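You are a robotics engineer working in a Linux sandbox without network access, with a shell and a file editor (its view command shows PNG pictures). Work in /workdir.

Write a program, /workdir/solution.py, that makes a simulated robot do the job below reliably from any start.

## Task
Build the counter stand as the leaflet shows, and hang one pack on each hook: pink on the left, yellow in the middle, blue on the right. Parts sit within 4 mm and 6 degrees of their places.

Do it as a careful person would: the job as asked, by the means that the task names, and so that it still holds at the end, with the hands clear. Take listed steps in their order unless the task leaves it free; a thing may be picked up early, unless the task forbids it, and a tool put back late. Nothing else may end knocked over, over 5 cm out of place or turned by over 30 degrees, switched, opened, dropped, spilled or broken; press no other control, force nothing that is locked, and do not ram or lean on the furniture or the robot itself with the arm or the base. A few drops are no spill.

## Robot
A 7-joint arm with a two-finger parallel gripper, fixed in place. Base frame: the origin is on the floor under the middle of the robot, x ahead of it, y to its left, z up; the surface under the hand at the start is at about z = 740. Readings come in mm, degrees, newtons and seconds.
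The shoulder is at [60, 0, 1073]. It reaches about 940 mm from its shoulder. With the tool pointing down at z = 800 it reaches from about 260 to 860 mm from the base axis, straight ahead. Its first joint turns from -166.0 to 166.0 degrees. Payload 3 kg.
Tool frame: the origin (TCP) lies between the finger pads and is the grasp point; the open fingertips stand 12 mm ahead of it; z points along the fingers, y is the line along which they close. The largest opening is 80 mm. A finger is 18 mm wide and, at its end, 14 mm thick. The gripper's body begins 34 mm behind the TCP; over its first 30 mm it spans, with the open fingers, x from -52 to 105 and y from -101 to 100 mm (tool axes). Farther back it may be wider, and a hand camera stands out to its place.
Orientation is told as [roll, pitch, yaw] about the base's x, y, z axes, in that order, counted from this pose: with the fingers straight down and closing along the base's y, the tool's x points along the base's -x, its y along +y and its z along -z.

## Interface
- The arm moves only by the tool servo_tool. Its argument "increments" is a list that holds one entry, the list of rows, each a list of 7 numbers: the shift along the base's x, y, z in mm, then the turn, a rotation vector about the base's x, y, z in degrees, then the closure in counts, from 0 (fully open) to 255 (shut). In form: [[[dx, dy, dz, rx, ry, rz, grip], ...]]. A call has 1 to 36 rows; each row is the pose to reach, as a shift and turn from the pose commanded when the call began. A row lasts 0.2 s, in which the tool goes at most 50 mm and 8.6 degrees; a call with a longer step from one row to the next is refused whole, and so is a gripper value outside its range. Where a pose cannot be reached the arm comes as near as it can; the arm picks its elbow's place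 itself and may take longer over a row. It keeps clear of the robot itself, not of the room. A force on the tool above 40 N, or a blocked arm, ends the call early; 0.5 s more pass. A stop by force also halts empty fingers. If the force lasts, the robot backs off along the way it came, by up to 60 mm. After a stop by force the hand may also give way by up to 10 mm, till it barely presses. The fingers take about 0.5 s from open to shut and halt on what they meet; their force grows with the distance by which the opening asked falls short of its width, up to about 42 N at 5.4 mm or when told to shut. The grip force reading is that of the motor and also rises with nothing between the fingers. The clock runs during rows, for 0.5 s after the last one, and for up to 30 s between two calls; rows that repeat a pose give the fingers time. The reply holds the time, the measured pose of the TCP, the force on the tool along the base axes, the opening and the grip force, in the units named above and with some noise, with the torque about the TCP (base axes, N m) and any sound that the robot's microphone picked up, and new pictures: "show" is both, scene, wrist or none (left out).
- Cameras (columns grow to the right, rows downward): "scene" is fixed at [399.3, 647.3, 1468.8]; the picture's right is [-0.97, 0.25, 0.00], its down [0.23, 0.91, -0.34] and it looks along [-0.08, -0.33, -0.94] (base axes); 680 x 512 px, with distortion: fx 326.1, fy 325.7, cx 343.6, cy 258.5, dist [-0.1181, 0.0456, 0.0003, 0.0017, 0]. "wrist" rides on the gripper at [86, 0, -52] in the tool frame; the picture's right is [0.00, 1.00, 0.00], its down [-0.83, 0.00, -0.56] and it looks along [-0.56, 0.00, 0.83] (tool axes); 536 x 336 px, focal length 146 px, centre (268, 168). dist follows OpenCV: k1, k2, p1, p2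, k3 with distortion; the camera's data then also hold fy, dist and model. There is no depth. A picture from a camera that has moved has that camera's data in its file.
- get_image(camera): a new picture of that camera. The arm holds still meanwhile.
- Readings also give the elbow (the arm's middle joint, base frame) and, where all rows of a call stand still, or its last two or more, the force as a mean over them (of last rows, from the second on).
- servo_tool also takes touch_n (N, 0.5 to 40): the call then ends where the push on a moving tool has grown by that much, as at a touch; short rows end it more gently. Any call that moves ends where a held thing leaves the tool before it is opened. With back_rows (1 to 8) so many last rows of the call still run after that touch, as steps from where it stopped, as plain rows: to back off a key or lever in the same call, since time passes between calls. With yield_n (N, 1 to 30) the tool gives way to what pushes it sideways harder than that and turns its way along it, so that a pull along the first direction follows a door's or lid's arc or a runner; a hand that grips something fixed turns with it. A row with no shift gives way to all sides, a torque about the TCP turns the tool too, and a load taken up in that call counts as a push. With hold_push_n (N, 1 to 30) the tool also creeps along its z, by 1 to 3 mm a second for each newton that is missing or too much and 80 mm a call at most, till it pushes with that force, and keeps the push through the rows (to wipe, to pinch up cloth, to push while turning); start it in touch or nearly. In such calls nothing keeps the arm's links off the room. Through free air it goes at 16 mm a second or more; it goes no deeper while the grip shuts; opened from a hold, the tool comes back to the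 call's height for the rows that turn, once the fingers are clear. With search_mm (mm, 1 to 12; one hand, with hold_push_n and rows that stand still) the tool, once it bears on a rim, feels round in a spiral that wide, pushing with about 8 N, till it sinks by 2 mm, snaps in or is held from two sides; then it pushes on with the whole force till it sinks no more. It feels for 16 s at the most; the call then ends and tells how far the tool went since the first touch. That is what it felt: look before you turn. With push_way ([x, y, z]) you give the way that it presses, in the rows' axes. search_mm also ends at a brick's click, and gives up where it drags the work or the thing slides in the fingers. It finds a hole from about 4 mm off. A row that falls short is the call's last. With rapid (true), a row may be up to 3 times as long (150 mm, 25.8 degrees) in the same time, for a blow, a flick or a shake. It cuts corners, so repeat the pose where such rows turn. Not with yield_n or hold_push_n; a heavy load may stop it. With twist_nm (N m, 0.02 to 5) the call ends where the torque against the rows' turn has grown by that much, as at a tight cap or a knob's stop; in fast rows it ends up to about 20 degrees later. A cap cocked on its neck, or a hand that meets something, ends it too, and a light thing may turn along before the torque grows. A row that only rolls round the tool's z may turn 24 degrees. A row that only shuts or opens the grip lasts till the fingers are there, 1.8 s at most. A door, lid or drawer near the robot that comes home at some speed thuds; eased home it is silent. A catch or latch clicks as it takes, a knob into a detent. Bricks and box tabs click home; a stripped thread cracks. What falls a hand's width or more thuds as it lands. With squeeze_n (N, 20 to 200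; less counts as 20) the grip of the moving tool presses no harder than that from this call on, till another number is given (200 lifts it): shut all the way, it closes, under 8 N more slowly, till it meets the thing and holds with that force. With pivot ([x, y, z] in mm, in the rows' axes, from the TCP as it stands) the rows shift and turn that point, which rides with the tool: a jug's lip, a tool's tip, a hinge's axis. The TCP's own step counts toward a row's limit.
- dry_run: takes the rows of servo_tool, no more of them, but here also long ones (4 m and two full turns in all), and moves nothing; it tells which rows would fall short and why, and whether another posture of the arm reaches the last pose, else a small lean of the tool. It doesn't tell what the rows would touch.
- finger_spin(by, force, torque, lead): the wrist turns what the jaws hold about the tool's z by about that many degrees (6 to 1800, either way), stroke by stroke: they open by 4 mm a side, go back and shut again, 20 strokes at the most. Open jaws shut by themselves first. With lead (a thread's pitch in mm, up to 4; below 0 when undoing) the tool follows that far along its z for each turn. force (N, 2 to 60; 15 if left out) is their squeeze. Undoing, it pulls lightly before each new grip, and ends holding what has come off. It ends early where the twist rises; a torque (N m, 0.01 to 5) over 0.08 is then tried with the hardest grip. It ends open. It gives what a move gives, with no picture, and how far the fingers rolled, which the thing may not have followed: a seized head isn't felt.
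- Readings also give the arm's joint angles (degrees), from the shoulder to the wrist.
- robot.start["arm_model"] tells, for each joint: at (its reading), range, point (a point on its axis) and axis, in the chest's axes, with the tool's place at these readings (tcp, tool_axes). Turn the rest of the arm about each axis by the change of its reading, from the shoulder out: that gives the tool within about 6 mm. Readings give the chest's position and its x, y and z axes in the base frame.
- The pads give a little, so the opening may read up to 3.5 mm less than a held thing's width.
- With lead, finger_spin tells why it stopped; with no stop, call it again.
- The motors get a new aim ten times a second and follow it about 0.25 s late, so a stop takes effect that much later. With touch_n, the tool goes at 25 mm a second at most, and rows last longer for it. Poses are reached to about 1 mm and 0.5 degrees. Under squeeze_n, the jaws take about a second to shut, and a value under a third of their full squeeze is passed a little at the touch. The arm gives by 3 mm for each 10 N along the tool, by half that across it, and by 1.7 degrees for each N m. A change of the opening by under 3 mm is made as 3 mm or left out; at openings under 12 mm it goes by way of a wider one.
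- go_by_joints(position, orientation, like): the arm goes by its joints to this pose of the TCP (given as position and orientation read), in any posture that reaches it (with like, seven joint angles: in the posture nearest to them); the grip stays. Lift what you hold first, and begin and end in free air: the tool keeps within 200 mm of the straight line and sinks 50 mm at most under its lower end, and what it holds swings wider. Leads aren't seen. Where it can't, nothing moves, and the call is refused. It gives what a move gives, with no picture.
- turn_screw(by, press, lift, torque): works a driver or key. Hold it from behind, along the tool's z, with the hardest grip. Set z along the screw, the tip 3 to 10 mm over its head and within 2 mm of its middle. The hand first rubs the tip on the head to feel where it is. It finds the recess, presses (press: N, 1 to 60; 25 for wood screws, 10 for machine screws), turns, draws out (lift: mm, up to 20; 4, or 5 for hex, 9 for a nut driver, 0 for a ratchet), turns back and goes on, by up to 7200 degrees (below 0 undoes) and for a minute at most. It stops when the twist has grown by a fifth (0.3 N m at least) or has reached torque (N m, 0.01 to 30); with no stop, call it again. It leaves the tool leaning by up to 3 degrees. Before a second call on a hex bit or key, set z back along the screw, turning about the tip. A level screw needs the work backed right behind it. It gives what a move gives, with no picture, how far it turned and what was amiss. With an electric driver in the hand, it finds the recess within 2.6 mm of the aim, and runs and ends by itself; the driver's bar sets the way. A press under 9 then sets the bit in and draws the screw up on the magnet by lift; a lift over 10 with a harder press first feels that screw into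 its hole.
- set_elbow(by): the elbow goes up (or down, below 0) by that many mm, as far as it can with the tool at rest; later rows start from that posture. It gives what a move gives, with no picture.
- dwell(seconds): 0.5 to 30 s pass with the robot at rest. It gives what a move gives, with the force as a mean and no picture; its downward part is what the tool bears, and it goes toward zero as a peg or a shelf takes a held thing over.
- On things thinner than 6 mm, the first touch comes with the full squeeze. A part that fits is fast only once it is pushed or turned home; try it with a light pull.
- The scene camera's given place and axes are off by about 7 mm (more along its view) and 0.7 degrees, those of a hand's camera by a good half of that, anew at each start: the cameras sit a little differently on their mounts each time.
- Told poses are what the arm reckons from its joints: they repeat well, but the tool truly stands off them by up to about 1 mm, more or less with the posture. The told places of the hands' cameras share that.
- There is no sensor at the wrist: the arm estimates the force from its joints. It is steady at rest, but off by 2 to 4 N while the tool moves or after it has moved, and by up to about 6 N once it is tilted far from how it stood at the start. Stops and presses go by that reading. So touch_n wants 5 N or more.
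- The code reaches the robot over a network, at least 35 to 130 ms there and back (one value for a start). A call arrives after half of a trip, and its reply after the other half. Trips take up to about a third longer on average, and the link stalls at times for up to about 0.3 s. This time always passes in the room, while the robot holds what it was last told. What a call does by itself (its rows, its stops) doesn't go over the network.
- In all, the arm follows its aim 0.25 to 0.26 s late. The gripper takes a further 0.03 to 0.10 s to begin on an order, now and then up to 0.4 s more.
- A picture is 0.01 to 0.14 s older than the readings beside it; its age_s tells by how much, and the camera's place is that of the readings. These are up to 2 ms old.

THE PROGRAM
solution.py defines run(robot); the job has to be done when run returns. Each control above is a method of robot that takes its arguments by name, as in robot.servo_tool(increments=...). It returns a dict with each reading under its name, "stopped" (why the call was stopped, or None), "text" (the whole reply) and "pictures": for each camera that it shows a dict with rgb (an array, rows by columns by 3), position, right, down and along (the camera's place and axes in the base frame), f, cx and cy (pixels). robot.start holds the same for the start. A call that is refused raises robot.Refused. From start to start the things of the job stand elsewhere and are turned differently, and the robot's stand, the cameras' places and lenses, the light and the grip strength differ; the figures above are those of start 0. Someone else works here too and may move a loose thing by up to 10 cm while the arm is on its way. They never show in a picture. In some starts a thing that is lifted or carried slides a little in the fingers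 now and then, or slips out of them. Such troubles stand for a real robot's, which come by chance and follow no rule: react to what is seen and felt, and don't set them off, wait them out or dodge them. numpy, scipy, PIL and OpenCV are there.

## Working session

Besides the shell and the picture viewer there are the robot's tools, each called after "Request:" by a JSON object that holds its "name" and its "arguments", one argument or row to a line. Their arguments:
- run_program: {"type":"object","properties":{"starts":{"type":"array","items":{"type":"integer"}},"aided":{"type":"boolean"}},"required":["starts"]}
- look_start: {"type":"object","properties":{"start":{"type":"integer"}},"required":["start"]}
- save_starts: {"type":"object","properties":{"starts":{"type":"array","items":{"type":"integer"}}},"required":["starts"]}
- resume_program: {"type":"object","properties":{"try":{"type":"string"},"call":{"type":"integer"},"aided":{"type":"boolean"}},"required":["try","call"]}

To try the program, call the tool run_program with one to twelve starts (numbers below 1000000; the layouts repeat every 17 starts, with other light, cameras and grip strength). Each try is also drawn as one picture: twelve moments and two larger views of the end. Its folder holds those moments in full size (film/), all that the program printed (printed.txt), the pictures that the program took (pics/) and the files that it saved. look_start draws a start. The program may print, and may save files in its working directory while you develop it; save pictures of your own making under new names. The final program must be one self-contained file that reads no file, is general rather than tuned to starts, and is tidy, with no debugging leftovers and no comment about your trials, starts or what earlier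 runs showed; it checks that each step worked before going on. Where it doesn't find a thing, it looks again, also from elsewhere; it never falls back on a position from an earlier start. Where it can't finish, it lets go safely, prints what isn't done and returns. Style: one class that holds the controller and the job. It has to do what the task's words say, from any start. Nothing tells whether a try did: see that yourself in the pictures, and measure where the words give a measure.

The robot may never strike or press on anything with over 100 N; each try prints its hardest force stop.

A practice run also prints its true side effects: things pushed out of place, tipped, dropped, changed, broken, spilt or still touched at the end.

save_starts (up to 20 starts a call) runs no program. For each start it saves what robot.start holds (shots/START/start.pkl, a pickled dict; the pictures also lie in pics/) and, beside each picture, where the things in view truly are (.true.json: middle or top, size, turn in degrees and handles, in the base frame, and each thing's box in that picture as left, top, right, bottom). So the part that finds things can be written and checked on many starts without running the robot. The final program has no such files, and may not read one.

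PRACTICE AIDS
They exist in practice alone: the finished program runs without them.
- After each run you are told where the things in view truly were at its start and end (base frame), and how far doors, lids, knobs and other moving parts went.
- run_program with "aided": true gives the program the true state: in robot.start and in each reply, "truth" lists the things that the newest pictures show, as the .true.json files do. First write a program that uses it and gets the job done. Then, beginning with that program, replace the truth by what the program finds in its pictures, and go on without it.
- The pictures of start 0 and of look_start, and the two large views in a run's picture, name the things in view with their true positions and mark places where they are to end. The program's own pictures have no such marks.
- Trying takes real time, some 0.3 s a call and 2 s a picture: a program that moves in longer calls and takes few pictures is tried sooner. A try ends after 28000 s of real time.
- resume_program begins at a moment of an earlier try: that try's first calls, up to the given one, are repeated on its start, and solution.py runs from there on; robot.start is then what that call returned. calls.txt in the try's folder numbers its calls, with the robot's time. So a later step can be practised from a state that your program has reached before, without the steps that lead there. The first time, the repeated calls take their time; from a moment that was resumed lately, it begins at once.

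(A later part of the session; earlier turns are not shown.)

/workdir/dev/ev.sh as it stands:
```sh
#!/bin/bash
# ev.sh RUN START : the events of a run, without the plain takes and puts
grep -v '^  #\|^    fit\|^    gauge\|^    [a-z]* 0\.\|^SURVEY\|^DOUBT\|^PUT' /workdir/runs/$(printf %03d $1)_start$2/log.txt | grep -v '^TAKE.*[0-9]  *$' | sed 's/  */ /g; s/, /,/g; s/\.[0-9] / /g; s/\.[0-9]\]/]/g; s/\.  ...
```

```bash
cd /workdir/src; cat c_vision.py
```

```text
    # ------------------------------------------------------------------ pictures

    def _view(self, reply, camera="wrist"):
        """A picture with its camera's told pose in the robot's frame."""
        picture = reply["pictures"][camera]
        told = np.eye(4)
        axes = np.column_stack([picture[name] for name in ("right", "down", "along")])
        told[:3, :3] = Rotation.from_matrix(axes).as_matrix()
        told[:3, 3] = picture["position"]
        tool = self._tool_in_robot(self.reply)
        if camera == "wrist":
            self.mount = inv(tool) @ told if self.mount is None else self.mount
            told = tool @ self.mount
        view = Record(rgb=np.asarray(picture["rgb"]), told=told, on_hand=camera == "wrist", colours=None,
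                      focal=np.array([picture["f"], picture.get("fy", picture["f"])]),
                      centre=np.array([picture["cx"], picture["cy"]]) - 0.5, dist=picture.get("dist"),
                      tool=tool, opening=self.reply["opening"])
        self._aim(view)
        return view

    def _aim(self, view):
        """Sets a view's pose in the stand's frame and blanks what the hand covers in it."""
        view.pose = inv(self.frame) @ view.told @ (self.eye if view.on_hand else np.eye(4))
        view.blank = np.zeros(view.rgb.shape[:2], np.uint8)
        if view.on_hand:
            tool = inv(self.frame) @ view.tool
            for corners in hand_solids(view.opening)[:7]:
                self._paint(view.blank, view, transform(tool, corners))
            view.blank = cv2.dilate(view.blank, np.ones((self.hand_rim, self.hand_rim), np.uint8))

    @staticmethod
    def _project(view, points):
        """The pixels of points, and whether they fall into the picture."""
        local = (points - view.pose[:3, 3]) @ view.pose[:3, :3]
        flat = local[..., :2] / np.maximum(local[..., 2:], 1)
        seen = local[..., 2] > 12
        if view.dist is not None:
            k1, k2, p1, p2, k3 = view.dist
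            x, y = flat[..., 0], flat[..., 1]
            r2 = x * x + y * y
            gain = 1 + r2 * (k1 + r2 * (k2 + r2 * k3))
            flat = np.stack([x * gain + 2 * p1 * x * y + p2 * (r2 + 2 * x * x),
                             y * gain + 2 * p2 * x * y + p1 * (r2 + 2 * y * y)], -1)
            seen &= r2 < 3
        pixels = flat * view.focal + view.centre
        height, width = view.rgb.shape[:2]
        u, v = pixels[..., 0], pixels[..., 1]
        return pixels, seen & (u > 2) & (u < width - 3) & (v > 2) & (v < height - 3)

    def _paint(self, mask, view, corners, value=1):
        if ((corners - view.pose[:3, 3]) @ view.pose[:3, 2]).min() > 5:
            pixels = np.clip(self._project(view, corners)[0], -5000, 5000)
            cv2.fillConvexPoly(mask, cv2.convexHull(np.round(pixels).astype(np.int32)), value)

    def _shade(self, points, views):
        """The median colour in which the views show these points."""
        shades = []
        for view in views:
            pixels, seen = self._project(view, points)
            shades.extend(view.rgb[tuple(pixels[seen, ::-1].astype(int).T)])
        return (np.median(shades, 0) + 4).astype(np.float32)

    def _colours(self, view):
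        """How much each pixel looks like each of the colours that matter."""
        if view.colours is None:
            smooth = cv2.GaussianBlur(view.rgb.astype(np.float32), (0, 0), 0.6)
            level = (smooth + 4) / (self.white if view.on_hand else np.ones(3, np.float32))
            red, blue = np.log(level[..., 0] / level[..., 1]), np.log(level[..., 2] / level[..., 1])
            light = level.max(2) / np.percentile(level.max(2)[view.blank == 0], 80)
            tint = np.hypot(red, 0.7 * blue)
            table = ramp(np.hypot(red - self.table_tint[0], blue - self.table_tint[2]) / norm(self.table_tint), 0.6, 0.35)
            view.colours = {
                "table": table,
                "bright": ramp(level.min(2), 0, np.percentile(level.min(2), 99)) * ramp(tint, 0.6, 0.15),
                "white": ramp(tint, 0.26, 0.15) * ramp(light, 0.5, 0.8) * (1 - table),
                "dark": ramp(tint * ramp(light, -0.1, 0.35), 0.3, 0.18) * ramp(light, 0.68, 0.45),
                "orange": ramp(red, 0.34, 0.5) * ramp(blue, -0.05, -0.2),
                "purple": ramp(red, 0.05, 0.18) * ramp(blue - red, 0, 0.15),
                "yellow": ramp(-blue - 1.5 * np.maximum(red, 0), 0.2, 0.5),
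                "pink": ramp(red, 0.08, 0.22) * ramp(blue, -0.12, 0) * ramp(red - blue, 0, 0.1),
                "blue": ramp(blue, 0.08, 0.17) * ramp(red, -0.04, -0.13) * ramp(light, 0.3, 0.45) * (1 - table),
            }
        return view.colours

    def _others(self, thing=None):
        """The things whose places are known, but for one."""
        return [other for other in self.things if other.sure and other is not thing]

    def _depths(self, view, things):
        """How far from the camera each pixel shows one of these things."""
        depths = np.full(view.blank.shape, np.inf)
        for thing in things:
            for (shade, corners), planes in zip(thing.shape.solids, thing.shape.planes @ inv(thing.pose) @ view.pose):
                mask, front = np.zeros_like(view.blank), planes[planes[:, 3] > 0]
                self._paint(mask, view, transform(thing.pose, corners))
                if shade != "clear" and len(front) and mask.any():
                    pixels = cv2.findNonZero(mask)[:, 0]
                    slopes = (pixels - view.centre) / view.focal @ front[:, :2].T + front[:, 2]
                    spots = pixels[:, 1], pixels[:, 0]
                    depths[spots] = np.minimum(depths[spots], (front[:, 3] / np.maximum(-slopes, 1e-3)).max(1))
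        return depths

    def _layers(self, views, others):
        """For each view the depth of known things, and the colours less what these and the hand account for."""
        layers = []
        for view in views:
            layers.append({"depth": self._depths(view, others) + 3})
            for colour in self._colours(view):
                known = np.zeros_like(view.blank)
                for thing in others:
                    for shade, corners in thing.shape.solids:
                        if shade == colour:
                            self._paint(known, view, transform(thing.pose, corners))
                blank = view.blank | cv2.dilate(known, np.ones((3, 3), np.uint8))
                layers[-1][colour] = np.where(blank, -1, self._colours(view)[colour])
        return layers

    def _share(self, colour, points, views, layers):
        """The mean of a colour over groups of points and the views that show them, near ones first."""
        total, count = 0, 0.08 * points.shape[-2]
        for view, layer in zip(views, layers):
            pixels, seen = self._project(view, points)
            pixels = np.where(seen[..., None], pixels + 0.5, 0).astype(int)
            spots = pixels[..., 1], pixels[..., 0]
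            behind = (points - view.pose[:3, 3]) @ view.pose[:3, 2] > layer["depth"][spots]
            values = np.where(behind, -1, layer[colour][spots])
            nearness = (2.5 * view.focal[0] / norm(points[..., :1, :] - view.pose[:3, 3], axis=-1)) ** 2 * seen
            total = total + (nearness * np.maximum(values, 0)).sum(-1)
            count = count + (nearness * np.where(values < 0, 0.4, 1)).sum(-1)
        return total / count

    def _support(self, kind, poses, views, layers):
        """How well the colours bear out a thing at each of these poses, up to about 1."""
        scores = []
        for batch in np.array_split(poses, 1 + len(poses) // 5000):
            sunk = -(batch[:, 2, :3] @ kind.shape.corners.T).min(1) - batch[:, 2, 3]
            scores.append(sum(weight * self._share(colour, transform(batch, points), views, layers)
                              for colour, points, weight in kind.marks) - np.maximum(sunk - 2, 0) / 40)
        return np.concatenate(scores)

    def _climb(self, kind, start, pivot, spread, views, layers):
        """Improves a pose by its colours, with random steps in the frame of a pivot."""
        mean, spread = np.zeros(6), np.array(spread, float)
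        scale = spread + 1e-6
        for _ in range(7):
            steps = mean + spread * self.random.standard_normal((200, 6))
            scores = self._support(kind, pivot @ from_twist(steps) @ inv(pivot) @ start, views, layers)
            best = steps[np.argsort(0.002 * ((steps / scale) ** 2).sum(1) - scores)[:25]]
            mean, spread = best.mean(0), 0.7 * best.std(0) + 0.3 * spread
        return pivot @ from_twist(mean) @ inv(pivot) @ start

    def _contrast(self, thing, views, layers):
        """How much more of its colours lie inside a thing's outline than around it, up to 1."""
        colours = thing.shape.colours
        sums = np.zeros((len(colours), 2, 2))
        for view, layer in zip(views, layers):
            labels, behind = np.zeros_like(view.blank), self._depths(view, [thing]) > layer["depth"]
            for shade, corners in thing.shape.solids:
                self._paint(labels, view, transform(thing.pose, corners), (*colours, "clear").index(shade) + 1)
            for k, colour in enumerate(colours):
                inside = (labels == k + 1).astype(np.uint8)
                wide, close = (cv2.dilate(inside, np.ones((size, size), np.uint8)) for size in (9, 3))
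                shown = np.where(behind & (inside > 0), -1, layer[colour])
                for side, region in enumerate((inside > 0, (wide > close) & (labels <= len(colours)))):
                    values = shown[region]
                    sums[k, side] += values[values > 0].sum(), (values >= 0).sum() + 0.3 * (values < 0).sum()
        means = sums[..., 0] / (sums[..., 1] + 10)
        return float(np.mean(means[:, 0] - means[:, 1]))

    def _standing_seeds(self, kind, views, layers, area):
        """Poses in which a thing may stand ready within an area."""
        key = transform(kind.rest, np.array([kind.key], float))[0]
        spots = lattice(*(np.arange(low, high, kind.cell) for low, high in area), key[2])
        shares = self._share(kind.marks[0][0], spots[:, None], views, layers)
        spots, shares = spots[shares > 0.2], shares[shares > 0.2]
        ring = 8 * kind.cell * lattice(SIDES, SIDES, 0)
        order = np.argsort(0.7 * self._share(kind.marks[0][0], spots[:, None] + ring, views, layers) - shares)
        turns = np.array([pose(rz=yaw) @ pose(*-key) @ kind.rest for yaw in range(0, 360, 6)])
        return (shifts(spots[order[:6000 // len(views)]])[:, None] @ turns).reshape(-1, 4, 4)

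    def _cloud(self, colour, reach, views, layers):
        """Points within reach of a support that show a colour from all sides, in small patches as in large ones."""
        points = []
        for view, layer in zip(views, layers):
            patches = (layer[colour] > 0.5).astype(np.float32)
            odds = (patches / (cv2.blur(patches, (31, 31)) + 0.05)).ravel().astype(float) + 1e-9
            rows, columns = np.unravel_index(self.random.choice(odds.size, 12000, p=odds / odds.sum()), patches.shape)
            rays = np.c_[(np.c_[columns, rows] - view.centre) / view.focal, np.ones(len(rows))] @ view.pose[:3, :3].T
            drops = view.pose[2, 3] - 320 * self.random.random(len(rays)) ** 3
            points.append(view.pose[:3, 3] + rays * (drops / np.maximum(-rays[:, 2], 0.01))[:, None])
        points = np.concatenate(points)
        points = points[((points[:, :2] > TABLE[:, 0]) & (points[:, :2] < TABLE[:, 1])).all(1)]
        props = cKDTree(np.vstack([transform(thing.pose, thing.shape.points[::4]) for thing in self._others()]))
        points = np.vstack([points[np.minimum(points[:, 2] - 20, props.query(points)[0]) < reach], np.zeros(3)])
        shares = self._share(colour, points[:, None], views, layers)
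        witnesses = sum(self._project(view, points)[1] for view in views)
        odds = np.where(witnesses > 1, shares ** 5, 0) + 1e-12
        return points[self.random.choice(len(points), 1200, p=odds / odds.sum())]

    def _fallen_seeds(self, kind, views, layers):
        """Poses of any tilt that bring pairs of a thing's marks onto pairs of points of their colour."""
        seeds = []
        for colour in kind.shape.colours:
            marks = np.vstack([points for shade, points, weight in kind.marks if shade == colour and weight > 0])
            cloud = self._cloud(colour, 0.8 * kind.shape.size.max(), views, layers)
            own, seen = (points[self.random.integers(len(points), size=(2, 600000))] for points in (marks, cloud))
            spans = norm(own[0] - own[1], axis=1), norm(seen[0] - seen[1], axis=1)
            pairs = np.flatnonzero((np.abs(spans[0] - spans[1]) < 3) & (spans[0] > kind.shape.size.max() / 4))[:12000]
            ups = QUARTER_TURNS[self.random.integers(24, size=len(pairs)), :3, 2]
            ups = ups + self.random.standard_normal(ups.shape) * self.random.choice((0.02, 0.5), (len(ups), 1))
            seeds.append(from_lines(*seen[:, pairs], (1e-6, 0, 1)) @ inv(from_lines(*own[:, pairs], ups)))
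        return np.concatenate(seeds)

    def _weigh(self, name, start, spread, views, layers):
        """A thing that is fitted to the edges from a pose, with its score; none is scored where one is known."""
        thing = new_thing(name, start, views)
        self._fit(thing, views, middle_of(thing), np.add(spread, 0.3))
        if all(overlap(thing, other) < 0.7 for other in self._others() if other.name == name):
            support = self._support(thing.kind, thing.pose[None], views, layers)[0]
            thing.score = (support + self._match(thing, views) + 2 * self._contrast(thing, views, layers)) / 4
        return thing

    def _refine(self, name, seeds, count, spread, views, layers):
        """Things fitted from the best supported of the seeds that differ."""
        kind, guesses = KINDS[name], []
        if not len(seeds):
            return guesses
        scores = self._support(kind, seeds, views, layers)
        pivots = seeds @ shifts(kind.shape.middle)
        while len(guesses) < count and scores.max() > 0.15:
            best = scores.argmax()
            found = self._climb(kind, seeds[best], pivots[best], spread, views, layers)
            thing = self._weigh(name, found, spread, views, layers)
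            if thing.score:
                guesses.append(thing)
            likeness = (seeds[:, :3, :3] * seeds[best, :3, :3]).sum(1)
            if kind.two_faced:
                likeness[:, :2] = np.abs(likeness[:, :2])
            scores[(likeness.sum(1) > 2.7) & (norm(pivots - pivots[best], axis=(1, 2)) < 5 * kind.cell)] = -1
            scores -= 0.01
        return guesses

    @staticmethod
    def _best_apart(guesses):
        """The guesses in the order of their scores, less those that overlap a better one."""
        found = []
        for thing in sorted(guesses, key=lambda guess: -guess.score):
            if all(overlap(thing, other) < 0.25 for other in found):
                found.append(thing)
        return found

    def _find_standing(self, name, views, area, count=1):
        """The likeliest things of a kind that stand ready and are not known yet."""
        layers = self._layers(views, self._others())
        seeds = self._standing_seeds(KINDS[name], views, layers, area)
        spread = SPREADS.get(name, (3, 3, 1, 0, 0, 4))
        return self._best_apart(self._refine(name, seeds, 3 * count + 2, spread, views, layers))[:count]

    def _find_fallen(self, name, views, guess, likely):
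        """The likeliest things of a kind that are not known yet; they may lie in any way, but some poses are likely."""
        if len(views) < 2:
            return []
        kind = KINDS[name]
        layers = self._layers(views, self._others())
        levers = np.sqrt((kind.shape.size ** 2).sum() - kind.shape.size ** 2) / 2
        spread = np.r_[5, 5, 5, np.minimum(np.degrees(7 / levers), 14)]
        guesses = [self._weigh(name, start, spread / 3, views, layers) for start in likely]
        for thing in guesses:
            thing.score *= 1.2
        guesses.append(self._weigh(name, guess, spread / 3, views, layers))
        guesses += self._refine(name, guess[None], 1, spread / 3, views, layers)
        guesses += self._refine(name, self._fallen_seeds(kind, views, layers), 8, spread, views, layers)
        for best in self._best_apart(guesses)[:1]:
            turned = middle_of(best) @ QUARTER_TURNS @ shifts(-kind.shape.middle)
            guesses += self._refine(name, turned, 8, spread, views, layers)
        for thing in self._best_apart(guesses)[:2] if kind.shape.size.max() > 200 else ():
            guesses.append(self._weigh(name, levelled(thing), spread / 6, views, layers))
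            guesses[-1].score += 0.03
        guesses = self._best_apart(guesses)
        for thing in guesses if name in BLANKS else ():
            self._tell_top(thing, views, layers)
        return guesses

    def _tell_top(self, thing, views, layers):
        """Turns a card's pose upside down if its blanks show better that way."""
        colour, shares = thing.shape.colours[0], np.zeros(2)
        both = np.array([thing.pose, middle_of(thing) @ pose(rx=180) @ shifts(-thing.shape.middle)])
        for view, layer in zip(views, layers):
            eye = (inv(middle_of(thing)) @ view.pose)[:3, 3]
            light = view.rgb.max(2) * np.maximum(layer[colour], 0)
            plain = ramp(light / (cv2.dilate(light, np.ones((7, 7), np.uint8)) + 1), 0.5, 0.95)
            layer = {**layer, colour: np.where(layer[colour] < 0, -1, plain)}
            points = transform(both, BLANKS[thing.name] + (np.copysign(1.5, eye[0]), 0, 0))
            shares += (eye[0] / norm(eye)) ** 2 * self._share(colour, points, [view], [layer])
        thing.pose = both[shares.argmin()]

    # ------------------------------------------------------------------ edges

    def _outline(self, thing, view):
        """Those of a thing's edge points that a view shows, and the edges' normals in the picture."""
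        points = transform(thing.pose, thing.shape.points)
        pixels, seen = self._project(view, points)
        ahead = self._project(view, points + 0.5 * thing.shape.ways @ thing.pose[:3, :3].T)[0] - pixels
        index = np.flatnonzero(seen & (norm(ahead, axis=1) > 0.08))
        if thing is not self.held:
            index = index[view.blank[pixels[index, 1].astype(int), pixels[index, 0].astype(int)] == 0]
        for body in (thing, *([self.hand] if thing is self.held else self._others(thing))):
            index = index[~hidden(points[index], view.pose[:3, 3], body)]
        normals = ahead[index, ::-1] * (-1, 1) / norm(ahead[index], axis=1, keepdims=True)
        return index, pixels[index], normals

    @staticmethod
    def _edges(view, pixels, normals, reach):
        """How far along each normal the nearest clear edge lies, and how strong it is."""
        offsets = np.arange(-reach - 1.5, reach + 1.51, 0.5)
        image, profile = view.rgb.astype(np.float32), 0
        for side in (-1, 0, 1):
            line = pixels[:, None] + offsets[:, None] * normals[:, None] + side * normals[:, None, ::-1] * (-1, 1)
            profile = profile + cv2.remap(image, line.astype(np.float32), None, cv2.INTER_CUBIC,
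                                          borderMode=cv2.BORDER_REPLICATE) / 3
        slope = norm(profile[:, 2:] - profile[:, :-2], axis=2)
        before, at, after, offsets = slope[:, :-2], slope[:, 1:-1], slope[:, 2:], offsets[2:-2]
        merit = ((at >= before) & (at > after) & (at > 4)) * np.sqrt(at) * np.exp(-(offsets / reach) ** 2)
        peak = np.arange(len(merit)), merit.argmax(1)
        before, at, after = before[peak], at[peak], after[peak]
        fine = np.clip(0.5 * (before - after) / (before - 2 * at + after - 1e-9), -1, 1)
        return offsets[peak[1]] + 0.5 * fine, at * (merit[peak] > 0)

    def _match(self, thing, views):
        """The share of a thing's edges that the views show in its colours; a half if it is out of sight."""
        hits = {colour: [0.5] * 6 for colour in thing.shape.colours}
        for view in views:
            index, pixels, normals = self._outline(thing, view)
            if len(index):
                offsets, strengths = self._edges(view, pixels, normals, 1.5)
                spots = tuple(np.round(pixels[:, ::-1]).astype(int).T)
                for colour in hits:
                    own = cv2.dilate(self._colours(view)[colour], np.ones((5, 5), np.uint8))[spots]
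                    hits[colour].extend((own * (np.abs(offsets) < 0.9) * (strengths > 0))[thing.shape.shades[index] == colour])
        return np.mean([np.mean(values) for values in hits.values()])

    def _agreement(self, thing, view, way):
        """How clearly a view shows those of a thing's edges that tell how far it lies along a way."""
        index, pixels, normals = self._outline(thing, view)
        if not len(index):
            return 0
        flow = self._project(view, transform(thing.pose, thing.shape.points[index]) + way)[0] - pixels
        weights = np.minimum(np.abs((flow * normals).sum(1)), 1.5)
        weights[thing.shape.shades[index] == "clear"] *= 0.3
        offsets, strengths = self._edges(view, pixels, normals, 2.5)
        return np.average(np.minimum(strengths / 60, 1) * np.exp(-(offsets / 1.3) ** 2), weights=weights + 1e-9)

    def _fit(self, thing, views, pivot, spread, reaches=(3, 2, 1.5, 1.5), calibrate=False):
        """Moves a thing's pose onto the edges in the views.

        The spread says how far the thing may be off in the pivot's frame.  To calibrate is to
        correct the place of the hand's camera along with it.
        """
        start, eye, state = inv(pivot) @ thing.pose, self.eye, np.zeros(12)
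        stiffness = np.r_[spread, [8, 8, 8, 1, 1, 1] if calibrate else np.full(6, 1e-3)] ** -2.0
        for reach in reaches:
            rows, misses, weights = [], [], []
            for view in views:
                index, pixels, normals = self._outline(thing, view)
                if not len(index):
                    continue
                offsets, strengths = self._edges(view, pixels, normals, reach)
                points = transform(thing.pose, thing.shape.points[index])
                local = transform(inv(view.pose), points)
                pull = normals * view.focal / local[:, 2:]
                pull = np.c_[pull, -(pull * local[:, :2]).sum(1) / local[:, 2]]
                push = pull @ view.pose[:3, :3].T @ pivot[:3, :3]
                lever = transform(inv(pivot), points) - state[:3]
                rows.append(np.c_[push, np.radians(np.cross(lever, push)), -pull, -np.radians(np.cross(local, pull))])
                misses.append(offsets)
                weights.append(np.minimum(strengths / 25, 1))
            if not rows:
                return
            rows, misses, weights = map(np.concatenate, (rows, misses, weights))
            step = np.zeros(12)
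            for _ in range(8):
                trust = weights / (1 + (4 * (misses - rows @ step) / reach) ** 2)
                step = np.linalg.solve(rows.T @ (rows * trust[:, None]) + np.diag(stiffness),
                                       rows.T @ (trust * misses) - stiffness * state)
            state += step
            thing.pose = pivot @ from_twist(state[:6]) @ start
            if calibrate:
                self.eye = eye @ from_twist(state[6:])
                for view in views:
                    self._aim(view)
```

```bash
cd /workdir/src; sed -n 1,330p e_job.py
```

```text
    # ------------------------------------------------------------------ looking

    def _photo(self, camera="wrist"):
        return self._view(self.robot.get_image(camera=camera), camera)

    def _roomy(self, goals):
        """Whether the hand can stand freely at each of these poses."""
        opening = max(self.opening, self.reply["opening"])
        return self._clearance(goals[:, None], self._posture(goals), opening, CLUTTER)[:, 0] > 12

    def _look_from(self, goals):
        """Takes a picture from each of the poses that the hand can get to."""
        return [self._photo() for goal in goals[self._roomy(goals)] if self._travel(goal)]

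    def _overview(self):
        return self._look_from(OVERVIEW if self.tool[1, 3] < 0 else OVERVIEW[::-1])

    def _look_at(self, point, distance, count):
        """Takes pictures of a point from well spread sides, from farther off where there is no room."""
        pitches, yaws, scales = lattice((-20, 0, 20), range(0, 360, 30), (1, 1.3, 1.7)).T
        turns = stations(*((*point, pitch, yaw) for pitch, yaw in zip(pitches, yaws)))
        goals = turns @ shifts(-self.mount[:3, 3] - np.outer(scales * distance, SIGHT))
        sights, eyes = goals[:, :3, :3] @ SIGHT, (goals @ self.mount)[:, :3, 3]
        covered = [any(hidden(np.array([point]) - 15 * sight, eye, other)[0] for other in self._others())
                   for sight, eye in zip(sights, eyes)]
        wrists = self._posture(goals)[:, 6]
        merits = np.where(self._roomy(goals), -scales - covered - np.abs(wrists) / 1000, -np.inf)
        chosen, novelty = [], np.ones(len(goals))
        for _ in range(count):
            chosen.append((merits + novelty + 0.1 * sights[:, 2]).argmax())
            novelty = np.minimum(novelty, norm(sights - sights[chosen[-1]], axis=1))
            merits[chosen[-1]] = -np.inf
        views = self._look_from(goals[sorted(chosen, key=lambda k: wrists[k] * -self.reply["joint angles"][6])])
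        among_packs = CHANNEL_X < point[0] < CRADLE_X and abs(point[1]) < POST_Y and 50 < point[2] < SLOT_FLOOR
        return views + self._look_from(FRONT_VIEWS) if among_packs else views

    def _rebase(self, base, views):
        """Makes the base's measured pose the origin of the stand's frame."""
        self.frame, base.pose = self.frame @ base.pose, np.eye(4)
        for view in views:
            self._aim(view)
            view.colours = None

    def _find_base(self):
        """Finds the base, calibrates the hand's camera on it, and gives the pictures taken for that."""
        self.frame, self.eye, self.hand_rim, self.things = pose(z=TABLE_HEIGHT), np.eye(4), 31, []
        if self.mishap:
            self._run([pose(rz=-np.copysign(25, self.tool[1, 3])) @ self.tool], 30)
        self.things = self._find_standing("base", [self._photo("scene"), self._photo()], ((150, 950), (-800, 800)))
        if not self.things or self.things[0].score < 0.3:
            raise RuntimeError("the base was not found")
        base, kind, spread = self.things[0], KINDS["base"], (10, 10, 1, 0.005, 0.005, 2)
        base.pose = pose(*base.pose[:2, 3], rz=heading(base.pose))
        self._rebase(base, [])
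        views = self._overview()
        if len(views) < 2:
            raise RuntimeError("the base is out of reach")
        white = self._shade(kind.marks[0][1], views)
        table = self._shade(BASE_RIM, views) / white
        self.white, self.table_tint = white / white[1], np.log(table / table[1])
        base.pose = self._climb(kind, base.pose, base.pose, (12, 12, 0, 0, 0, 2), views, self._layers(views, []))
        self._fit(base, views, base.pose, spread, (4, 3, 3, 2, 1.5, 1.5), calibrate=True)
        self.hand_rim = 7
        self._rebase(base, views)
        if self._match(base, views) < 0.3:
            raise RuntimeError("the base was not found")
        views += self._look_from(BASE_VIEWS)
        self._fit(base, views, base.pose, spread, (4, 3, 2, 1.5, 1.5, 1), calibrate=True)
        self._rebase(base, views)
        return views

    def _survey(self):
        """Finds the base, the parts that stand ready, and where the table is bare."""
        views = self._find_base() + self._look_from(STOCK_VIEWS)
        for name, count in COUNTS.items():
            while count:
                found = [thing for thing in self._find_standing(name, views, TABLE, count) if thing.score > FAIR_SCORE]
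                if not found:
                    break
                count -= len(found)
                self.things += found
                for thing in found:
                    thing.sure = max(thing.score, self._match(thing, views) - 0.1) > 0.47 or name not in HANDLING
        self.things += [new_thing("holder", thing.pose, body=HOLDERS[thing.name])
                        for thing in self._others() if thing.name in HOLDERS]
        cells = lattice(*(np.arange(low, high, MAP_CELL) for low, high in TABLE), 0)[:, None]
        bare = np.max([self._share("table", cells, [view], self._layers([view], [])) for view in views], 0) > 0.5
        bare = np.pad(bare.reshape(self.room.shape)[1:-1, 1:-1].astype(np.uint8), 1)
        self.room = MAP_CELL * cv2.distanceTransform(bare, cv2.DIST_L2, 3)
        self._list_missing()
        self.mishap = None

    def _list_missing(self):
        """Notes the parts that are still to be found."""
        for name in HANDLING:
            for _ in range(COUNTS[name] - sum(thing.name == name for thing in self.things)):
                self.things.append(new_thing(name, pose(*SEARCH_SPOTS[0], -POST_LENGTH)))
                self.things[-1].sure = False

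    def _open(self):
        """The places, in their order, that are empty and could bear a part."""
        return (place for place in self.places if not place.thing and all(support.thing for support in place.supports))

    def _doubt(self, thing):
        """Marks a part as one that has to be found anew."""
        thing.sure = False
        for place in self.places:
            if place.thing is thing:
                place.thing = None

    def _measure(self, thing, views, spread, pivot=None, earlier=()):
        """Measures a part anew, doubts it if the views don't show it there, and tells whether they do."""
        before = thing.pose
        self._fit(thing, [*earlier, *views], middle_of(thing) if pivot is None else pivot, spread, (5, 3, 2, 1.5, 1.5))
        thing.views = [*earlier, *views]
        if self._match(thing, views) < LEAST_MATCH:
            thing.pose = before
            self._doubt(thing)
        return thing.sure

    def _sightings(self, thing):
        """Seeks a part where it was last and then all over the table; yields what a close look finds."""
        last, tried = middle_of(thing)[:3, 3], []
        likely = [thing.origin, *(self._goal(place) for place in self._open() if place.name == thing.name)]
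        spots = [(*spot, thing.shape.middle[2]) for spot in (last[:2], *SEARCH_SPOTS)]
        for spot in [last] * int(last[2] > spots[0][2] + 40) + spots:
            views = self._look_at(spot, 300 + thing.shape.size[2] / 4, 3)
            guesses = self._find_fallen(thing.name, views, thing.pose, likely)[:2]
            while guesses:
                guess = guesses.pop(0)
                middle = middle_of(guess)[:3, 3]
                if guess.score < 0.25 or any(norm(middle - point) < 20 for point in tried):
                    continue
                tried.append(middle)
                thing.pose = guess.pose
                views = self._look_at(middle, 150 + thing.shape.size.max() / 6, 4)
                for found in self._find_fallen(thing.name, views, guess.pose, likely)[:1]:
                    if norm(middle_of(found)[:3, 3] - middle) < 35:
                        yield found
                    elif found.score > FAIR_SCORE:
                        guesses.insert(0, found)

    def _locate(self, thing):
        """Replaces a doubted part by its first clear sighting, or else by the best one if that is fair."""
        best = None
        for found in self._sightings(thing):
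            best = found if not best or found.score > best.score else best
            if best.score > CLEAR_SCORE:
                break
        self.things = [other for other in self.things if other is not thing]
        if best and best.score > FAIR_SCORE:
            best.astray = True
            self.things.append(best)

    def _take_stock(self):
        """Finds the parts in doubt, checks all others after a mishap, and sees which places are filled."""
        for thing in [thing for thing in self.things if not thing.sure]:
            self._locate(thing)
        if self.mishap:
            views = self._overview() + self._look_from(FRONT_VIEWS)
            for thing in self._others():
                if thing.name in HANDLING and self._match(thing, views) < LEAST_MATCH:
                    self._doubt(thing)
            self.mishap = None
            return self._take_stock()
        for place in self._open():
            place.thing = next((thing for thing in self._loose(place.name) if self._sits(thing, place)), None)

    # ------------------------------------------------------------------ choosing a move

    def _loose(self, name=None):
        """The known parts, of one kind or of all, that are not in a place."""
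        return [thing for thing in self._others() if thing.name in HANDLING and name in (None, thing.name)
                and not any(place.thing is thing for place in self.places)]

    def _efforts(self, thing, at, entry, grasps, roll=0):
        """What each grasp costs on a part at a pose (endless where there is no room), and the wrist's angle."""
        tools = at @ grasps.pose @ pose(rx=roll)
        costs, wrists = np.full(len(tools), np.inf), np.zeros(len(tools))
        able = (tools[:, 2, 2] < LEVEL) & (grasps.sink * roll == 0)
        if able.any():
            steps = interpolate([*around(at, entry), at], 26, 7) @ inv(at)
            paths = np.concatenate([steps @ tools[able, None],
                                    tools[able, None] @ interpolate([np.eye(4), BACK], 26, 7)[1:]], 1)
            joints = self._posture(paths[:, 0])
            gaps = self._clearance(paths, joints, opening_for(thing, grasps.width[able], roll), 0, thing).min(1)
            costs[able], wrists[able] = np.where(gaps > -1, cramp(gaps), np.inf), joints[:, 6]
        bare = self._room_at(fingertips(tools, grasps.width)) > 0
        uneven = (bare[:, 0] != bare[:, 1]) & (grasps.sink > 0) & (tools[:, 2, 3] < CLUTTER)
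        return costs + 14 * uneven, wrists

    def _can_shift(self, thing, start, shift):
        """Whether a part runs into nothing as it is shifted from a pose."""
        gaps = separation(thing, shifts(np.linspace((0, 0, 0), shift, 14)) @ start, self._others(thing))
        return gaps.min() > gaps[0] - 3.5

    def _takes(self, thing, grasps, wrists=0):
        """The ways to take a part as it lies, one for each grasp that has room."""
        if not self._can_shift(thing, thing.pose, LIFT[:3, 3]):
            return []
        ways = list(itertools.product(HANDLING[thing.name].rolls, (0, 180) if thing.kind.two_faced else (0,)))
        costs = []
        for roll, flip in ways:
            at = thing.pose @ pose(rz=flip)
            efforts, turned = self._efforts(thing, at, [LIFT], grasps, roll)
            tools = at @ grasps.pose @ pose(rx=roll)
            for tool, width in self.snags:
                tips = norm(fingertips(tools, grasps.width)[:, None] - fingertips(tool, width)[:, None], axis=3)
                offs = np.c_[tips.min(2) / 26, (tools - tool)[:, :3, 2] * 2]
                efforts += 14 * np.exp(-(offs ** 2).sum(1))
            costs.append(efforts + grasps.cost + abs(roll) / 2.5 + np.abs(turned - wrists) / 200)
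        return [Record(thing=thing, index=k, grasp=grasps[k], strain=cost, cost=cost, roll=ways[way][0],
                       flip=ways[way][1], stop=None, shift=None, frees=None)
                for k, (cost, way) in enumerate(zip(np.min(costs, 0), np.argmin(costs, 0))) if cost < np.inf]

    def _direct_move(self, thing, goal, usual=False):
        """The best move that brings a part straight into its place, or None."""
        grasps = HANDLING[thing.name].usual if usual else grasps_for(thing)
        efforts, wrists = self._efforts(thing, goal, HANDLING[thing.name].entry[:-1], grasps)
        able = efforts < np.inf
        moves = self._takes(thing, grasps[able], wrists[able]) if able.any() else []
        for move in moves:
            move.cost += efforts[able][move.index]
        return min(moves, key=lambda move: move.cost, default=None)

    def _stops(self, thing, rests, avoid=None):
        """Poses in which a part can be set down on bare table or on an upright, with their costs."""
        spots = lattice(*(np.arange(low, high, 30) for low, high in TABLE), 0)
        taken = cKDTree(np.vstack([transform(other.pose, other.shape.points) for other in self._others(thing)]))
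        stops = []
        for yaw in range(0, 360, 30):
            for rest in rests:
                poses = shifts(spots) @ pose(rz=yaw) @ rest
                points = transform(poses, thing.shape.points[::4])
                room = np.minimum(self._room_at(points), taken.query(points, distance_upper_bound=50)[0]).min(1)
                if avoid is not None:
                    room = np.minimum(room, cKDTree(avoid).query(points)[0].min(1) - 110)
                costs = norm(spots[:, :2] - PARKING, axis=1) / 60 + np.maximum(50 - room, 0) / 10
                stops += [(poses[k], costs[k]) for k in np.argsort(costs + 1000 * (room < 20))[:2] if room[k] >= 20]
            stops += [(post.thing.pose @ pose(z=POST_LENGTH, rz=yaw) @ perch, 6)
                      for post in self.places[:2] if post.thing for perch in HANDLING[thing.name].perches]
        others = [other for other in self._others(thing) if other.name != "upright" or other.astray]
        return [(stop, cost) for stop, cost in stops
                if not any(overlap(Record(shape=thing.shape, pose=stop), other) for other in others)]

    def _stopover_move(self, thing, goal=None, avoid=None):
        """The best move that sets a part down so that it can go on to a goal, or just aside; or None."""
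        way, grasps, best = HANDLING[thing.name], grasps_for(thing), None
        moves = sorted(self._takes(thing, grasps), key=lambda move: move.cost)[:40]
        if goal is None:
            onward, dead_end = np.where(way.grasps.pose[:, 2, 2] < -0.6, 60, np.inf), 200
            onward[:len(way.usual)] = 0
        else:
            onward, dead_end = self._efforts(thing, goal, way.entry[:-1], way.grasps)[0], np.inf
        onward += way.grasps.cost
        rests = [*way.rests, grounded(thing)] if thing.astray else way.rests
        for stop, cost in self._stops(thing, rests, avoid) if moves else ():
            costs = self._efforts(thing, stop, SET_DOWN[:-1], grasps[[move.index for move in moves]])[0]
            costs += [move.cost + cost for move in moves]
            if costs.min() < (best.cost if best else np.inf):
                later = np.argsort(onward + 1000 * ((stop @ way.grasps.pose)[:, 2, 2] > LEVEL))[:40]
                costs += min(*self._efforts(thing, stop, [LIFT], way.grasps[later])[0] + onward[later], dead_end)
            if costs.min() < (best.cost if best else np.inf):
                best = Record(**{**vars(moves[costs.argmin()]), "cost": costs.min(), "stop": stop})
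        return best

    def _clearing_move(self, thing, goal):
        """The move that sets aside a loose neighbour which keeps a part from its goal, or None."""
        points = np.vstack([transform(at, thing.shape.points) for at in (thing.pose, goal)])
        neighbours = [other for other in self._loose() if other is not thing and other.pose[2, 3] < POST_LENGTH]
        neighbours.sort(key=lambda other: cKDTree(points).query(transform(other.pose, other.shape.points))[0].min())
        things = self.things
        for count in range(1, min(len(neighbours), 4) + 1):
            self.things = [other for other in things if all(other is not gone for gone in neighbours[:count])]
            freed = self._direct_move(thing, goal) or self._stopover_move(thing, goal)
            self.things = things
            for neighbour in neighbours[count - 1::-1] if freed else ():
                if move := self._stopover_move(neighbour, avoid=points):
                    move.frees = thing
                    return move
        return None

    def _press_costs(self, thing, tools, shift):
        """What it costs to press on a part with the tool at each of these poses and to drag it."""
        back = interpolate([np.eye(4), BACK], 26, 7)
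        slide = shifts(np.linspace((0, 0, 0), shift, 2 + int(norm(shift) / 20)))
        paths = np.concatenate([tools[:, None] @ back[::-1], slide @ tools[:, None], slide[-1] @ tools[:, None] @ back], 1)
        gaps = self._clearance(paths, self._posture(paths[:, 0]), 0, 0, thing).min(1)
        levers = norm(tools[:, :2, 3] - middle_of(thing)[:2, 3], axis=1)
        return np.where(gaps > -1, cramp(gaps) + levers / 40 + 8 * (1 + tools[:, 2, 2]), np.inf)

    def _drag_move(self, thing):
        """The best move that presses on a part and drags it to where it is easier to take, or None."""
        grasps, middle, moves = grasps_for(thing), middle_of(thing)[:3, 3], []
        tops = np.array([top_over(thing, spot) for spot in HANDLING[thing.name].spots])
        tools = (shifts(tops)[:, None] @ PRESSES).reshape(-1, 4, 4)
        costs = self._press_costs(thing, tools, np.zeros(3))
        tools = tools[np.argsort(costs + 6 * self.random.random(len(costs)))[:min(30, np.isfinite(costs).sum())]]
        table = cv2.convexHull(np.float32(np.argwhere(self.room) * MAP_CELL + TABLE[:, 0]))
        for shift in DRAGS if len(tools) else ():
            margin = cv2.pointPolygonTest(table, (middle + shift)[:2], True)
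            if margin < 50 or not self._can_shift(thing, thing.pose, shift):
                continue
            costs, end = self._press_costs(thing, tools, shift), pose(*shift) @ thing.pose
            if costs.min() < np.inf:
                strains = self._efforts(thing, end, [LIFT], grasps)[0] + grasps.cost
                strain = min(strains.min(), HOPELESS) if self._can_shift(thing, end, LIFT[:3, 3]) else HOPELESS
                room = np.minimum(self._room_at(transform(end, thing.shape.points)), 50).mean()
                repeats = sum(np.exp(-(norm(middle + shift - aim) / 40) ** 2) for aim in self.dragged)
                moves.append(Record(thing=thing, tool=tools[costs.argmin()], shift=shift, strain=strain,
                                    cost=costs.min() + norm(shift) / 40 - room / 6 + 15 * repeats))
        return min(moves, key=lambda move: move.cost + move.strain, default=None)

    def _easy_move(self, thing, goal):
        """The move that brings a part on; one that lies awkwardly is dragged first, if that promises to help."""
        moves = [self._direct_move(thing, goal)]
        if not moves[0] or moves[0].strain > STRAINED:
            moves.append(self._stopover_move(thing, goal))
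        fallen = thing.astray and thing.pose[2, 3] < CRADLE_FLOORS[0]
        if fallen and not any(moves):
            if self._room_at(transform(thing.pose, thing.shape.points)).min() >= MAP_CELL:
                return None
            moves.append(self._stopover_move(thing))
        moves = [move for move in moves if move]
        strain = min([HOPELESS, *(move.strain + 4 * len(self.snags) for move in moves)])
        if fallen and strain > STRAINED:
            drag = self._drag_move(thing)
            if drag and drag.strain + 7 * len(self.dragged) < strain - 5:
                return drag
```

```bash
cd /workdir/src; sed -n 331,604p e_job.py
```

```text
        return min(moves, key=lambda move: move.cost + 10 * (move.stop is not None), default=None)

    def _choose(self, place):
        """The next move for a place.  Stray parts go first; hooks for the right side come from the right."""
        goal, loose = self._goal(place), self._loose(place.name)
        strays, ready = ([thing for thing in loose if thing.astray == astray] for astray in (True, False))
        side = -1 if goal[1, 3] < -20 and place.name == "hook" else 1
        usual = partial(self._direct_move, usual=True)
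        for things, plan in [*itertools.product((strays, ready), (usual, self._easy_move)), (loose, self._clearing_move),
                             (strays, lambda thing, _: self._stopover_move(thing) or self._drag_move(thing))]:
            if moves := [move for thing in things if (move := plan(thing, goal))]:
                return min(moves, key=lambda move: move.cost + side * norm(move.thing.pose[:2, 3] * (3, 1)) / 80)
        place.tries += 4
        for thing in loose:
            self._doubt(thing)
        raise RuntimeError(f"no {place.name} can be taken")

    # ------------------------------------------------------------------ handling

    def _bring(self, goal):
        if not self._travel(goal):
            raise RuntimeError("there is no free way")

    def _take(self, move):
        """Looks at a part from just above, grips it and lifts it."""
        thing, grasp = move.thing, move.grasp
        thing.origin = thing.pose = thing.pose @ pose(rz=move.flip)
        rolled = grasp.pose @ pose(rx=move.roll)
        self.snags.append((thing.pose @ rolled, grasp.width))
        self.opening = opening_for(thing, grasp.width, move.roll)
        self._bring(thing.pose @ rolled @ BACK)
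        spread = (3, 3, 3, 2, 2, 2) if thing.astray else (3, 3, 1, 0.5, 1, 2)
        if not self._measure(thing, [self._photo()], spread, earlier=thing.views):
            self.snags.pop()
            raise RuntimeError(f"the {thing.name} is no longer where it was")
        tool = thing.pose @ rolled
        if not (self._feel(tool @ pose(z=-40)) and self._feel(tool, 3)):
            self._abandon(thing, f"the fingers met something on their way to the {thing.name}")
        if grasp.sink:
            self._feel(tool @ pose(z=grasp.sink), 1)
            self._run([self.tool @ pose(z=-0.4)], 1)
        self._set_opening(0, squeeze_n=20 if grasp.width > 30 else 200)
        if not max(0.4 * grasp.width, 0.95 * grasp.width - 3.5) < self.reply["opening"] < grasp.width + 2:
            self._set_opening(opening_for(thing, grasp.width, move.roll))
            self._abandon(thing, f"the fingers missed the {thing.name}")
        snags, self.snags = self.snags, []
        off = difference(np.eye(4), inv(self.tool) @ tool)
        self.held, self.held_width = thing, grasp.width
        self.grip = from_twist(off * (1, 0, 1, 0, 1, 0)) @ inv(grasp.pose)
        if not self._run([LIFT @ self.tool], 8, touch_n=25):
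            self.snags = snags
            self._run([tool], 4, touch_n=12)
            self._release()
            self._doubt(thing)
            raise RuntimeError(f"the {thing.name} did not come free")

    def _drag(self, move):
        """Presses on a part with the shut fingers and drags it along."""
        thing, self.opening = move.thing, 0
        self.dragged.append(middle_of(thing)[:3, 3] + move.shift)
        self._bring(move.tool @ BACK)
        self._doubt(thing)
        if self._feel(move.tool @ pose(z=-15)) and not self._feel(pose(z=-10) @ move.tool, 1):
            self._run([pose(*move.shift) @ self.tool], 5, hold_push_n=6, push_way=[0, 0, -1], touch_n=18)
        thing.pose = pose(*(self.tool - move.tool)[:2, 3]) @ thing.pose
        self._feel(self.tool @ BACK, 8)

    def _abandon(self, thing, reason):
        self._feel(self.tool @ BACK)
        self._doubt(thing)
        raise RuntimeError(reason)

    def _release(self):
        """Opens the fingers and draws them back."""
        thing, self.held = self.held, None
        self._set_opening(opening_for(thing, self.held_width))
        self._feel(self.tool @ BACK, 8)

    def _gauge(self, view):
        """Measures how the part sits in the fingers; it may have slid down between them."""
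        thing, tool = self.held, self.tool
        self.hand = Record(pose=tool, shape=shape(*[("clear", s) for s in hand_solids(self.held_width + 0.2)[:7]]))
        self._fit(thing, [view], tool, (0.01, 0.5, 0.01, 0.5, 0.01, 0.5), (3, 2, 1.5))
        way = tool[:3, :3] @ (-tool[2, 0], 0, 0.1 - tool[2, 2])
        way /= norm(way)
        starts, merits = shifts(np.outer(SLIDES, way)) @ thing.pose, []
        for thing.pose in starts:
            merits.append(self._agreement(thing, view, way))
        thing.pose = starts[np.argmax(merits * np.where(SLIDES < 2, 1, 0.9))]
        self._fit(thing, [view], tool, (1.5, 0.3, 0.7, 0.3, 1.5, 0.3))
        self.grip = inv(tool) @ thing.pose

    def _set_down(self, stop):
        """Lowers the held part till it touches, and lets go of it."""
        thing = self.held
        self._bring(around(stop, SET_DOWN)[0] @ inv(self.grip))
        self._gauge(self._photo())
        above, near, below = around(stop, SET_DOWN) @ inv(self.grip)
        if self._feel(above) and self._feel(near):
            self._feel(below, 1)
        thing.origin = thing.pose
        self._release()
        self._doubt(thing)

    def _unload(self):
        """Sets the held part down: in one of its rests, or as it is held, or at last on whatever is under it."""
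        thing = self.held
        grasp = np.rec.array([(inv(self.grip), self.held_width, 0, 0)], GRASP)
        for rests in (HANDLING[thing.name].rests, [grounded(thing)]):
            if not self.held:
                return
            stops = [(cost + self._efforts(thing, stop, SET_DOWN[:-1], grasp)[0][0], stop)
                     for stop, cost in self._stops(thing, rests)]
            cost, stop = min(stops, key=lambda entry: entry[0], default=(np.inf, None))
            if cost < np.inf:
                self._attempt(partial(self._set_down, stop))
        if self.held:
            self._feel(pose(z=-self.tool[2, 3]) @ self.tool, 3)
            self._release()
            self._doubt(thing)

    def _enter(self, path, height):
        """Feels along the way into a place, and tells whether the part got below a height; if not, it backs out."""
        done = 0
        while done < len(path) - 1 and self._feel(path[done]):
            done += 1
        if done == len(path) - 1:
            self._feel(path[-1])
            if self.held.pose[2, 3] < height:
                return True
        self._run(path[:max(done, 1)][::-1], 8)
        return False

    def _put(self, place):
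        """Brings the held part into its place, lets go and checks how it sits."""
        thing, way = self.held, HANDLING[place.name]
        self._bring(around(self._goal(place), way.entry)[0] @ inv(self.grip))
        for *nudge, slack in way.tries:
            view = self._photo()
            self._gauge(view)
            if len(place.supports) == 1:
                support = place.supports[0].thing
                if not self._measure(support, [view], (1, 1, 0.5, 0.3, 1, 0.5), earlier=support.views[-1:]):
                    raise RuntimeError(f"the {support.name} is no longer in its place")
            goal = self._goal(place)
            if self._enter(pose(*nudge) @ around(goal, way.entry) @ inv(self.grip), goal[2, 3] + slack):
                break
        else:
            raise RuntimeError(f"the {thing.name} did not go into its place")
        self._release()
        thing.pose, thing.astray, place.thing, self.dragged = goal, False, thing, []
        self._check(place, [self._photo()], (2, 2, 1, 0.5, 2, 1))

    # ------------------------------------------------------------------ the job

    @staticmethod
    def _places():
        """The leaflet's steps in their order; a place's spot is given in the frame of what bears it."""
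        def place(name, spot, *supports):
            places.append(Record(name=name, spot=np.array([spot], float), supports=supports, thing=None, tries=0))
            return places[-1]

        places = []
        posts = [place("upright", (0, side * POST_Y, SOCKET_FLOOR)) for side in SIDES]
        place("strip", (CHANNEL_X, 0, CHANNEL_FLOOR))
        for floor in CRADLE_FLOORS:
            bar = place("bar", (CRADLE_X, 0, floor), *posts)
            hooks = {colour: place("hook", (0, NOTCHES[colour], NOTCH_FLOOR), bar)
                     for colour in ("blue", "pink", "yellow")}
            for colour, hook in hooks.items():
                place(colour, (PACK_X, 0, ARM_TOP), hook)
        place("header", (0, 0, SLOT_FLOOR - HEADER_TAB), *posts)
        return places

    @staticmethod
    def _goal(place):
        """The pose in which a part belongs, by the measured poses of what bears it."""
        bearers = [support.thing.pose for support in place.supports] or [np.eye(4)]
        points = transform(np.array(bearers), place.spot)[:, 0]
        if len(bearers) == 2:
            dx, dy, _ = points[0] - points[1]
            return pose(*points.mean(0), rz=np.degrees(np.arctan2(-dx, dy)))
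        return pose(*points[0]) @ pose(z=-HOLE[1] if place.name in NOTCHES else 0)

    def _sits(self, thing, place):
        """Whether a part is in a place; a pack may hang anywhere along its hook."""
        if thing.kind.two_faced and thing.pose[0, 0] < 0:
            thing.pose = thing.pose @ pose(rz=180)
        anchor, limits = (pose(z=HOLE[1]), (24, 7, 4.5, 12, 12, 25)) if place.name in NOTCHES else (
            shifts(thing.shape.middle), (3.5, 3.5, 3.5, 6, 8, 6))
        return (np.abs(difference(self._goal(place) @ anchor, thing.pose @ anchor)) < limits).all()

    def _check(self, place, views, spread, pivot=None):
        """Measures the part in a place, and doubts it unless it sits there."""
        thing = place.thing
        if self._measure(thing, views, spread, pivot) and not self._sits(thing, place):
            self._doubt(thing)

    def _measure_posts(self, posts):
        views = self._look_from(POST_VIEWS)
        for post in posts:
            post.thing.pose = self._goal(post)
            self._check(post, views, (0.4, 0.4, 0.5, 0.5, 0.5, 0.7), post.thing.pose @ pose(z=15))
        if not all(post.thing for post in posts):
            raise RuntimeError("an upright is not in its socket")

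    def _free_hemmed_bar(self):
        """Sets a bar aside if the uprights would later stand in the way of taking it."""
        self._take_stock()
        bars, grasps = self._loose("bar"), HANDLING["bar"].usual
        costs, things = [], self.things
        for self.things in (things + [new_thing("upright", self._goal(post)) for post in self.places[:2]], things):
            costs.append([min((move.cost for move in self._takes(bar, grasps)), default=50) for bar in bars])
        for bar, after, before in zip(bars, *costs):
            if (after > before + 2 or bar.pose[0, 3] > 0) and (move := self._stopover_move(bar)):
                self._take(move)
                self._set_down(move.stop)
                self._take_stock()

    def _advance(self):
        """Makes one move for the first place that is open; with none left, inspects the whole stand."""
        if self.held:
            self._unload()
        self._take_stock()
        place = next((place for place in self._open() if place.tries < TRIES), None)
        if place is None:
            return self._inspect()
        place.tries += 1
        if not self._loose(place.name):
            place.tries += 3
            return self._list_missing()
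        if len(place.supports) == 2:
            self._measure_posts(place.supports)
        move = self._choose(place)
        if move.shift is not None:
            return self._drag(move)
        self._take(move)
        if move.frees:
            self._doubt(move.frees)
        return self._put(place) if move.stop is None else self._set_down(move.stop)

    def _inspect(self):
        views = self._look_from(FRONT_VIEWS)
        for place in self.places:
            if place.thing and all(support.thing for support in place.supports):
                spread = (8, 3, 1, 3, 3, 5) if place.name in NOTCHES else (1, 2, 1, 0.5, 1, 0.5)
                self._check(place, views, spread)
        self.inspected = all(thing.sure for thing in self.things)

    def _attempt(self, step):
        """Runs a step, and tells whether it went through."""
        try:
            step()
        except (RuntimeError, ValueError, self.robot.Refused) as mishap:
            self.mishap = str(mishap)
            return False
        return True

    def build(self):
        if any(self._attempt(self._survey) for _ in range(5)):
            self._attempt(self._free_hemmed_bar)
            for _ in range(MOVES):
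                if self._attempt(self._advance) and self.inspected:
                    break
            if self.held:
                self._attempt(self._unload)
            if not self.inspected:
                self._attempt(partial(self._bring, HOME))
        left = [place.name + " pack" * (place.name in NOTCHES) for place in self.places if not place.thing]
        print(f"Not done: {', '.join(left)}." if left else "The stand is built and the packs hang on their hooks.")


def run(robot):
    StandBuilder(robot).build()
```

```bash
cd /workdir/dev; ./ev.sh 19 13 150 | grep -v '^ search\|^LOCATE' | head -60
```

```text
SETDOWN bar [-180 10 0 0 0 0]
FOUND bar 0.91 [-179 10 -1 0 0 0]
DROP upright [65 -248 44 0 0 0]
MISHAP the upright slipped out of the fingers
FOUND upright 0.80 [64 -249 7 0 0 -2]
TAKE upright [64 -249 7 0 0 -2] tool [65 -249 271 0 -24 -2] w 20 roll 0 cost 0 astray
DROP upright [-2 140 71 0 0 0]
MISHAP the upright slipped out of the fingers
FOUND upright 0.67 [2 115 13 0 0 -1]
TAKE upright [2 115 13 0 0 -1] tool [2 115 277 0 -25 -1] w 20 roll 0 cost 0 astray
DROP strip [-171 46 95 0 0 12]
MISHAP the strip slipped out of the fingers
FOUND strip 1.03 [-182 41 23 145 76 -2]
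TAKE strip [-182 41 23 145 76 -2] tool [-167 -17 38 0 -7 -57] w 34 roll 0 cost 18 sink astray
SETDOWN strip [8 155 299 143 -89 -83]
FOUND strip 1.20 [9 154 299 -178 -89 -120]
TAKE strip [9 154 299 178 89 59] tool [-31 142 299 90 0 -29] w 3 roll 0 cost 0 astray
MISHAP the strip slipped out of the fingers
FOUND strip 0.89 [-99 0 16 0 0 0]
TAKE bar [-179 10 -1 0 0 0] tool [-179 32 23 0 0 90] w 8 roll 0 cost 4 astray
MISHAP the bar is no longer where it was
FOUND bar 0.75 [-175 12 21 179 0 0]
TAKE bar [-175 12 21 179 0 0] tool [-175 126 19 0 22 90] w 7 roll 0 cost 20 astray
SETDOWN bar [4 148 302 -165 -89 -134]
FOUND bar 0.89 [4 148 302 -178 -85 -120]
TAKE bar [4 148 302 178 85 59] tool [43 105 301 94 0 -29] w 8 roll 0 cost 3 astray
MISHAP the hook did not go into its place
SETDOWN hook [-210 10 17 0 0 150]
FOUND hook 1.02 [-209 11 16 0 0 149]
TAKE hook [-209 11 16 0 0 149] tool [-209 11 30 0 -16 59] w 15 roll 0 cost 2 astray
MISHAP the hook did not go into its place
SETDOWN hook [-210 10 17 0 0 150]
FOUND hook 1.03 [-209 12 16 0 0 149]
TAKE hook [-209 12 16 0 0 149] tool [-209 12 30 0 -16 59] w 15 roll 0 cost 2 astray
DROP hook [-117 -17 200 10 -9 104]
MISHAP the hook slipped out of the fingers
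FOUND hook 0.44 [180 105 22 -56 64 167]
MISHAP the hook did not go into its place
SETDOWN hook [-210 10 17 0 0 150]
FOUND hook 1.03 [-208 11 16 0 0 150]
TAKE hook [-208 11 16 0 0 150] tool [-208 11 30 0 -15 60] w 15 roll 0 cost 2 astray
MISHAP the hook did not go into its place
SETDOWN hook [-210 10 17 0 0 150]
FOUND hook 1.03 [-209 10 16 0 0 150]
TAKE hook [-209 10 16 0 0 150] tool [-209 11 30 0 -15 60] w 15 roll 0 cost 2 astray
MISHAP the hook did not go into its place
SETDOWN hook [-210 10 17 0 0 150]
FOUND hook 1.03 [-208 11 16 0 0 149]
TAKE hook [-208 11 16 0 0 149] tool [-208 11 30 0 -16 59] w 15 roll 0 cost 2 astray
DROP hook [-193 12 98 0 0 149]
MISHAP the hook slipped out of the fingers
FOUND hook 0.77 [-208 57 7 89 0 134]
TAKE hook [-208 57 7 89 0 134] tool [-192 18 17 0 0 -45] w 2 roll 0 cost 25 astray
SETDOWN hook [0 -142 306 -109 89 -18]
FOUND hook 0.99 [0 -143 305 4 89 94]
TAKE hook [0 -143 305 4 89 94] tool [0 -157 353 0 -44 -90] w 8 roll 0 cost 9 astray
MISHAP the hook did not go into its place
SETDOWN hook [-207 11 7 150 90 0]
FOUND hook 0.89 [-207 12 9 -130 88 79]
TAKE hook [-207 12 9 -130 88 79] tool [-195 18 58 1 -23 29] w 8 roll 0 cost 9 astray
```

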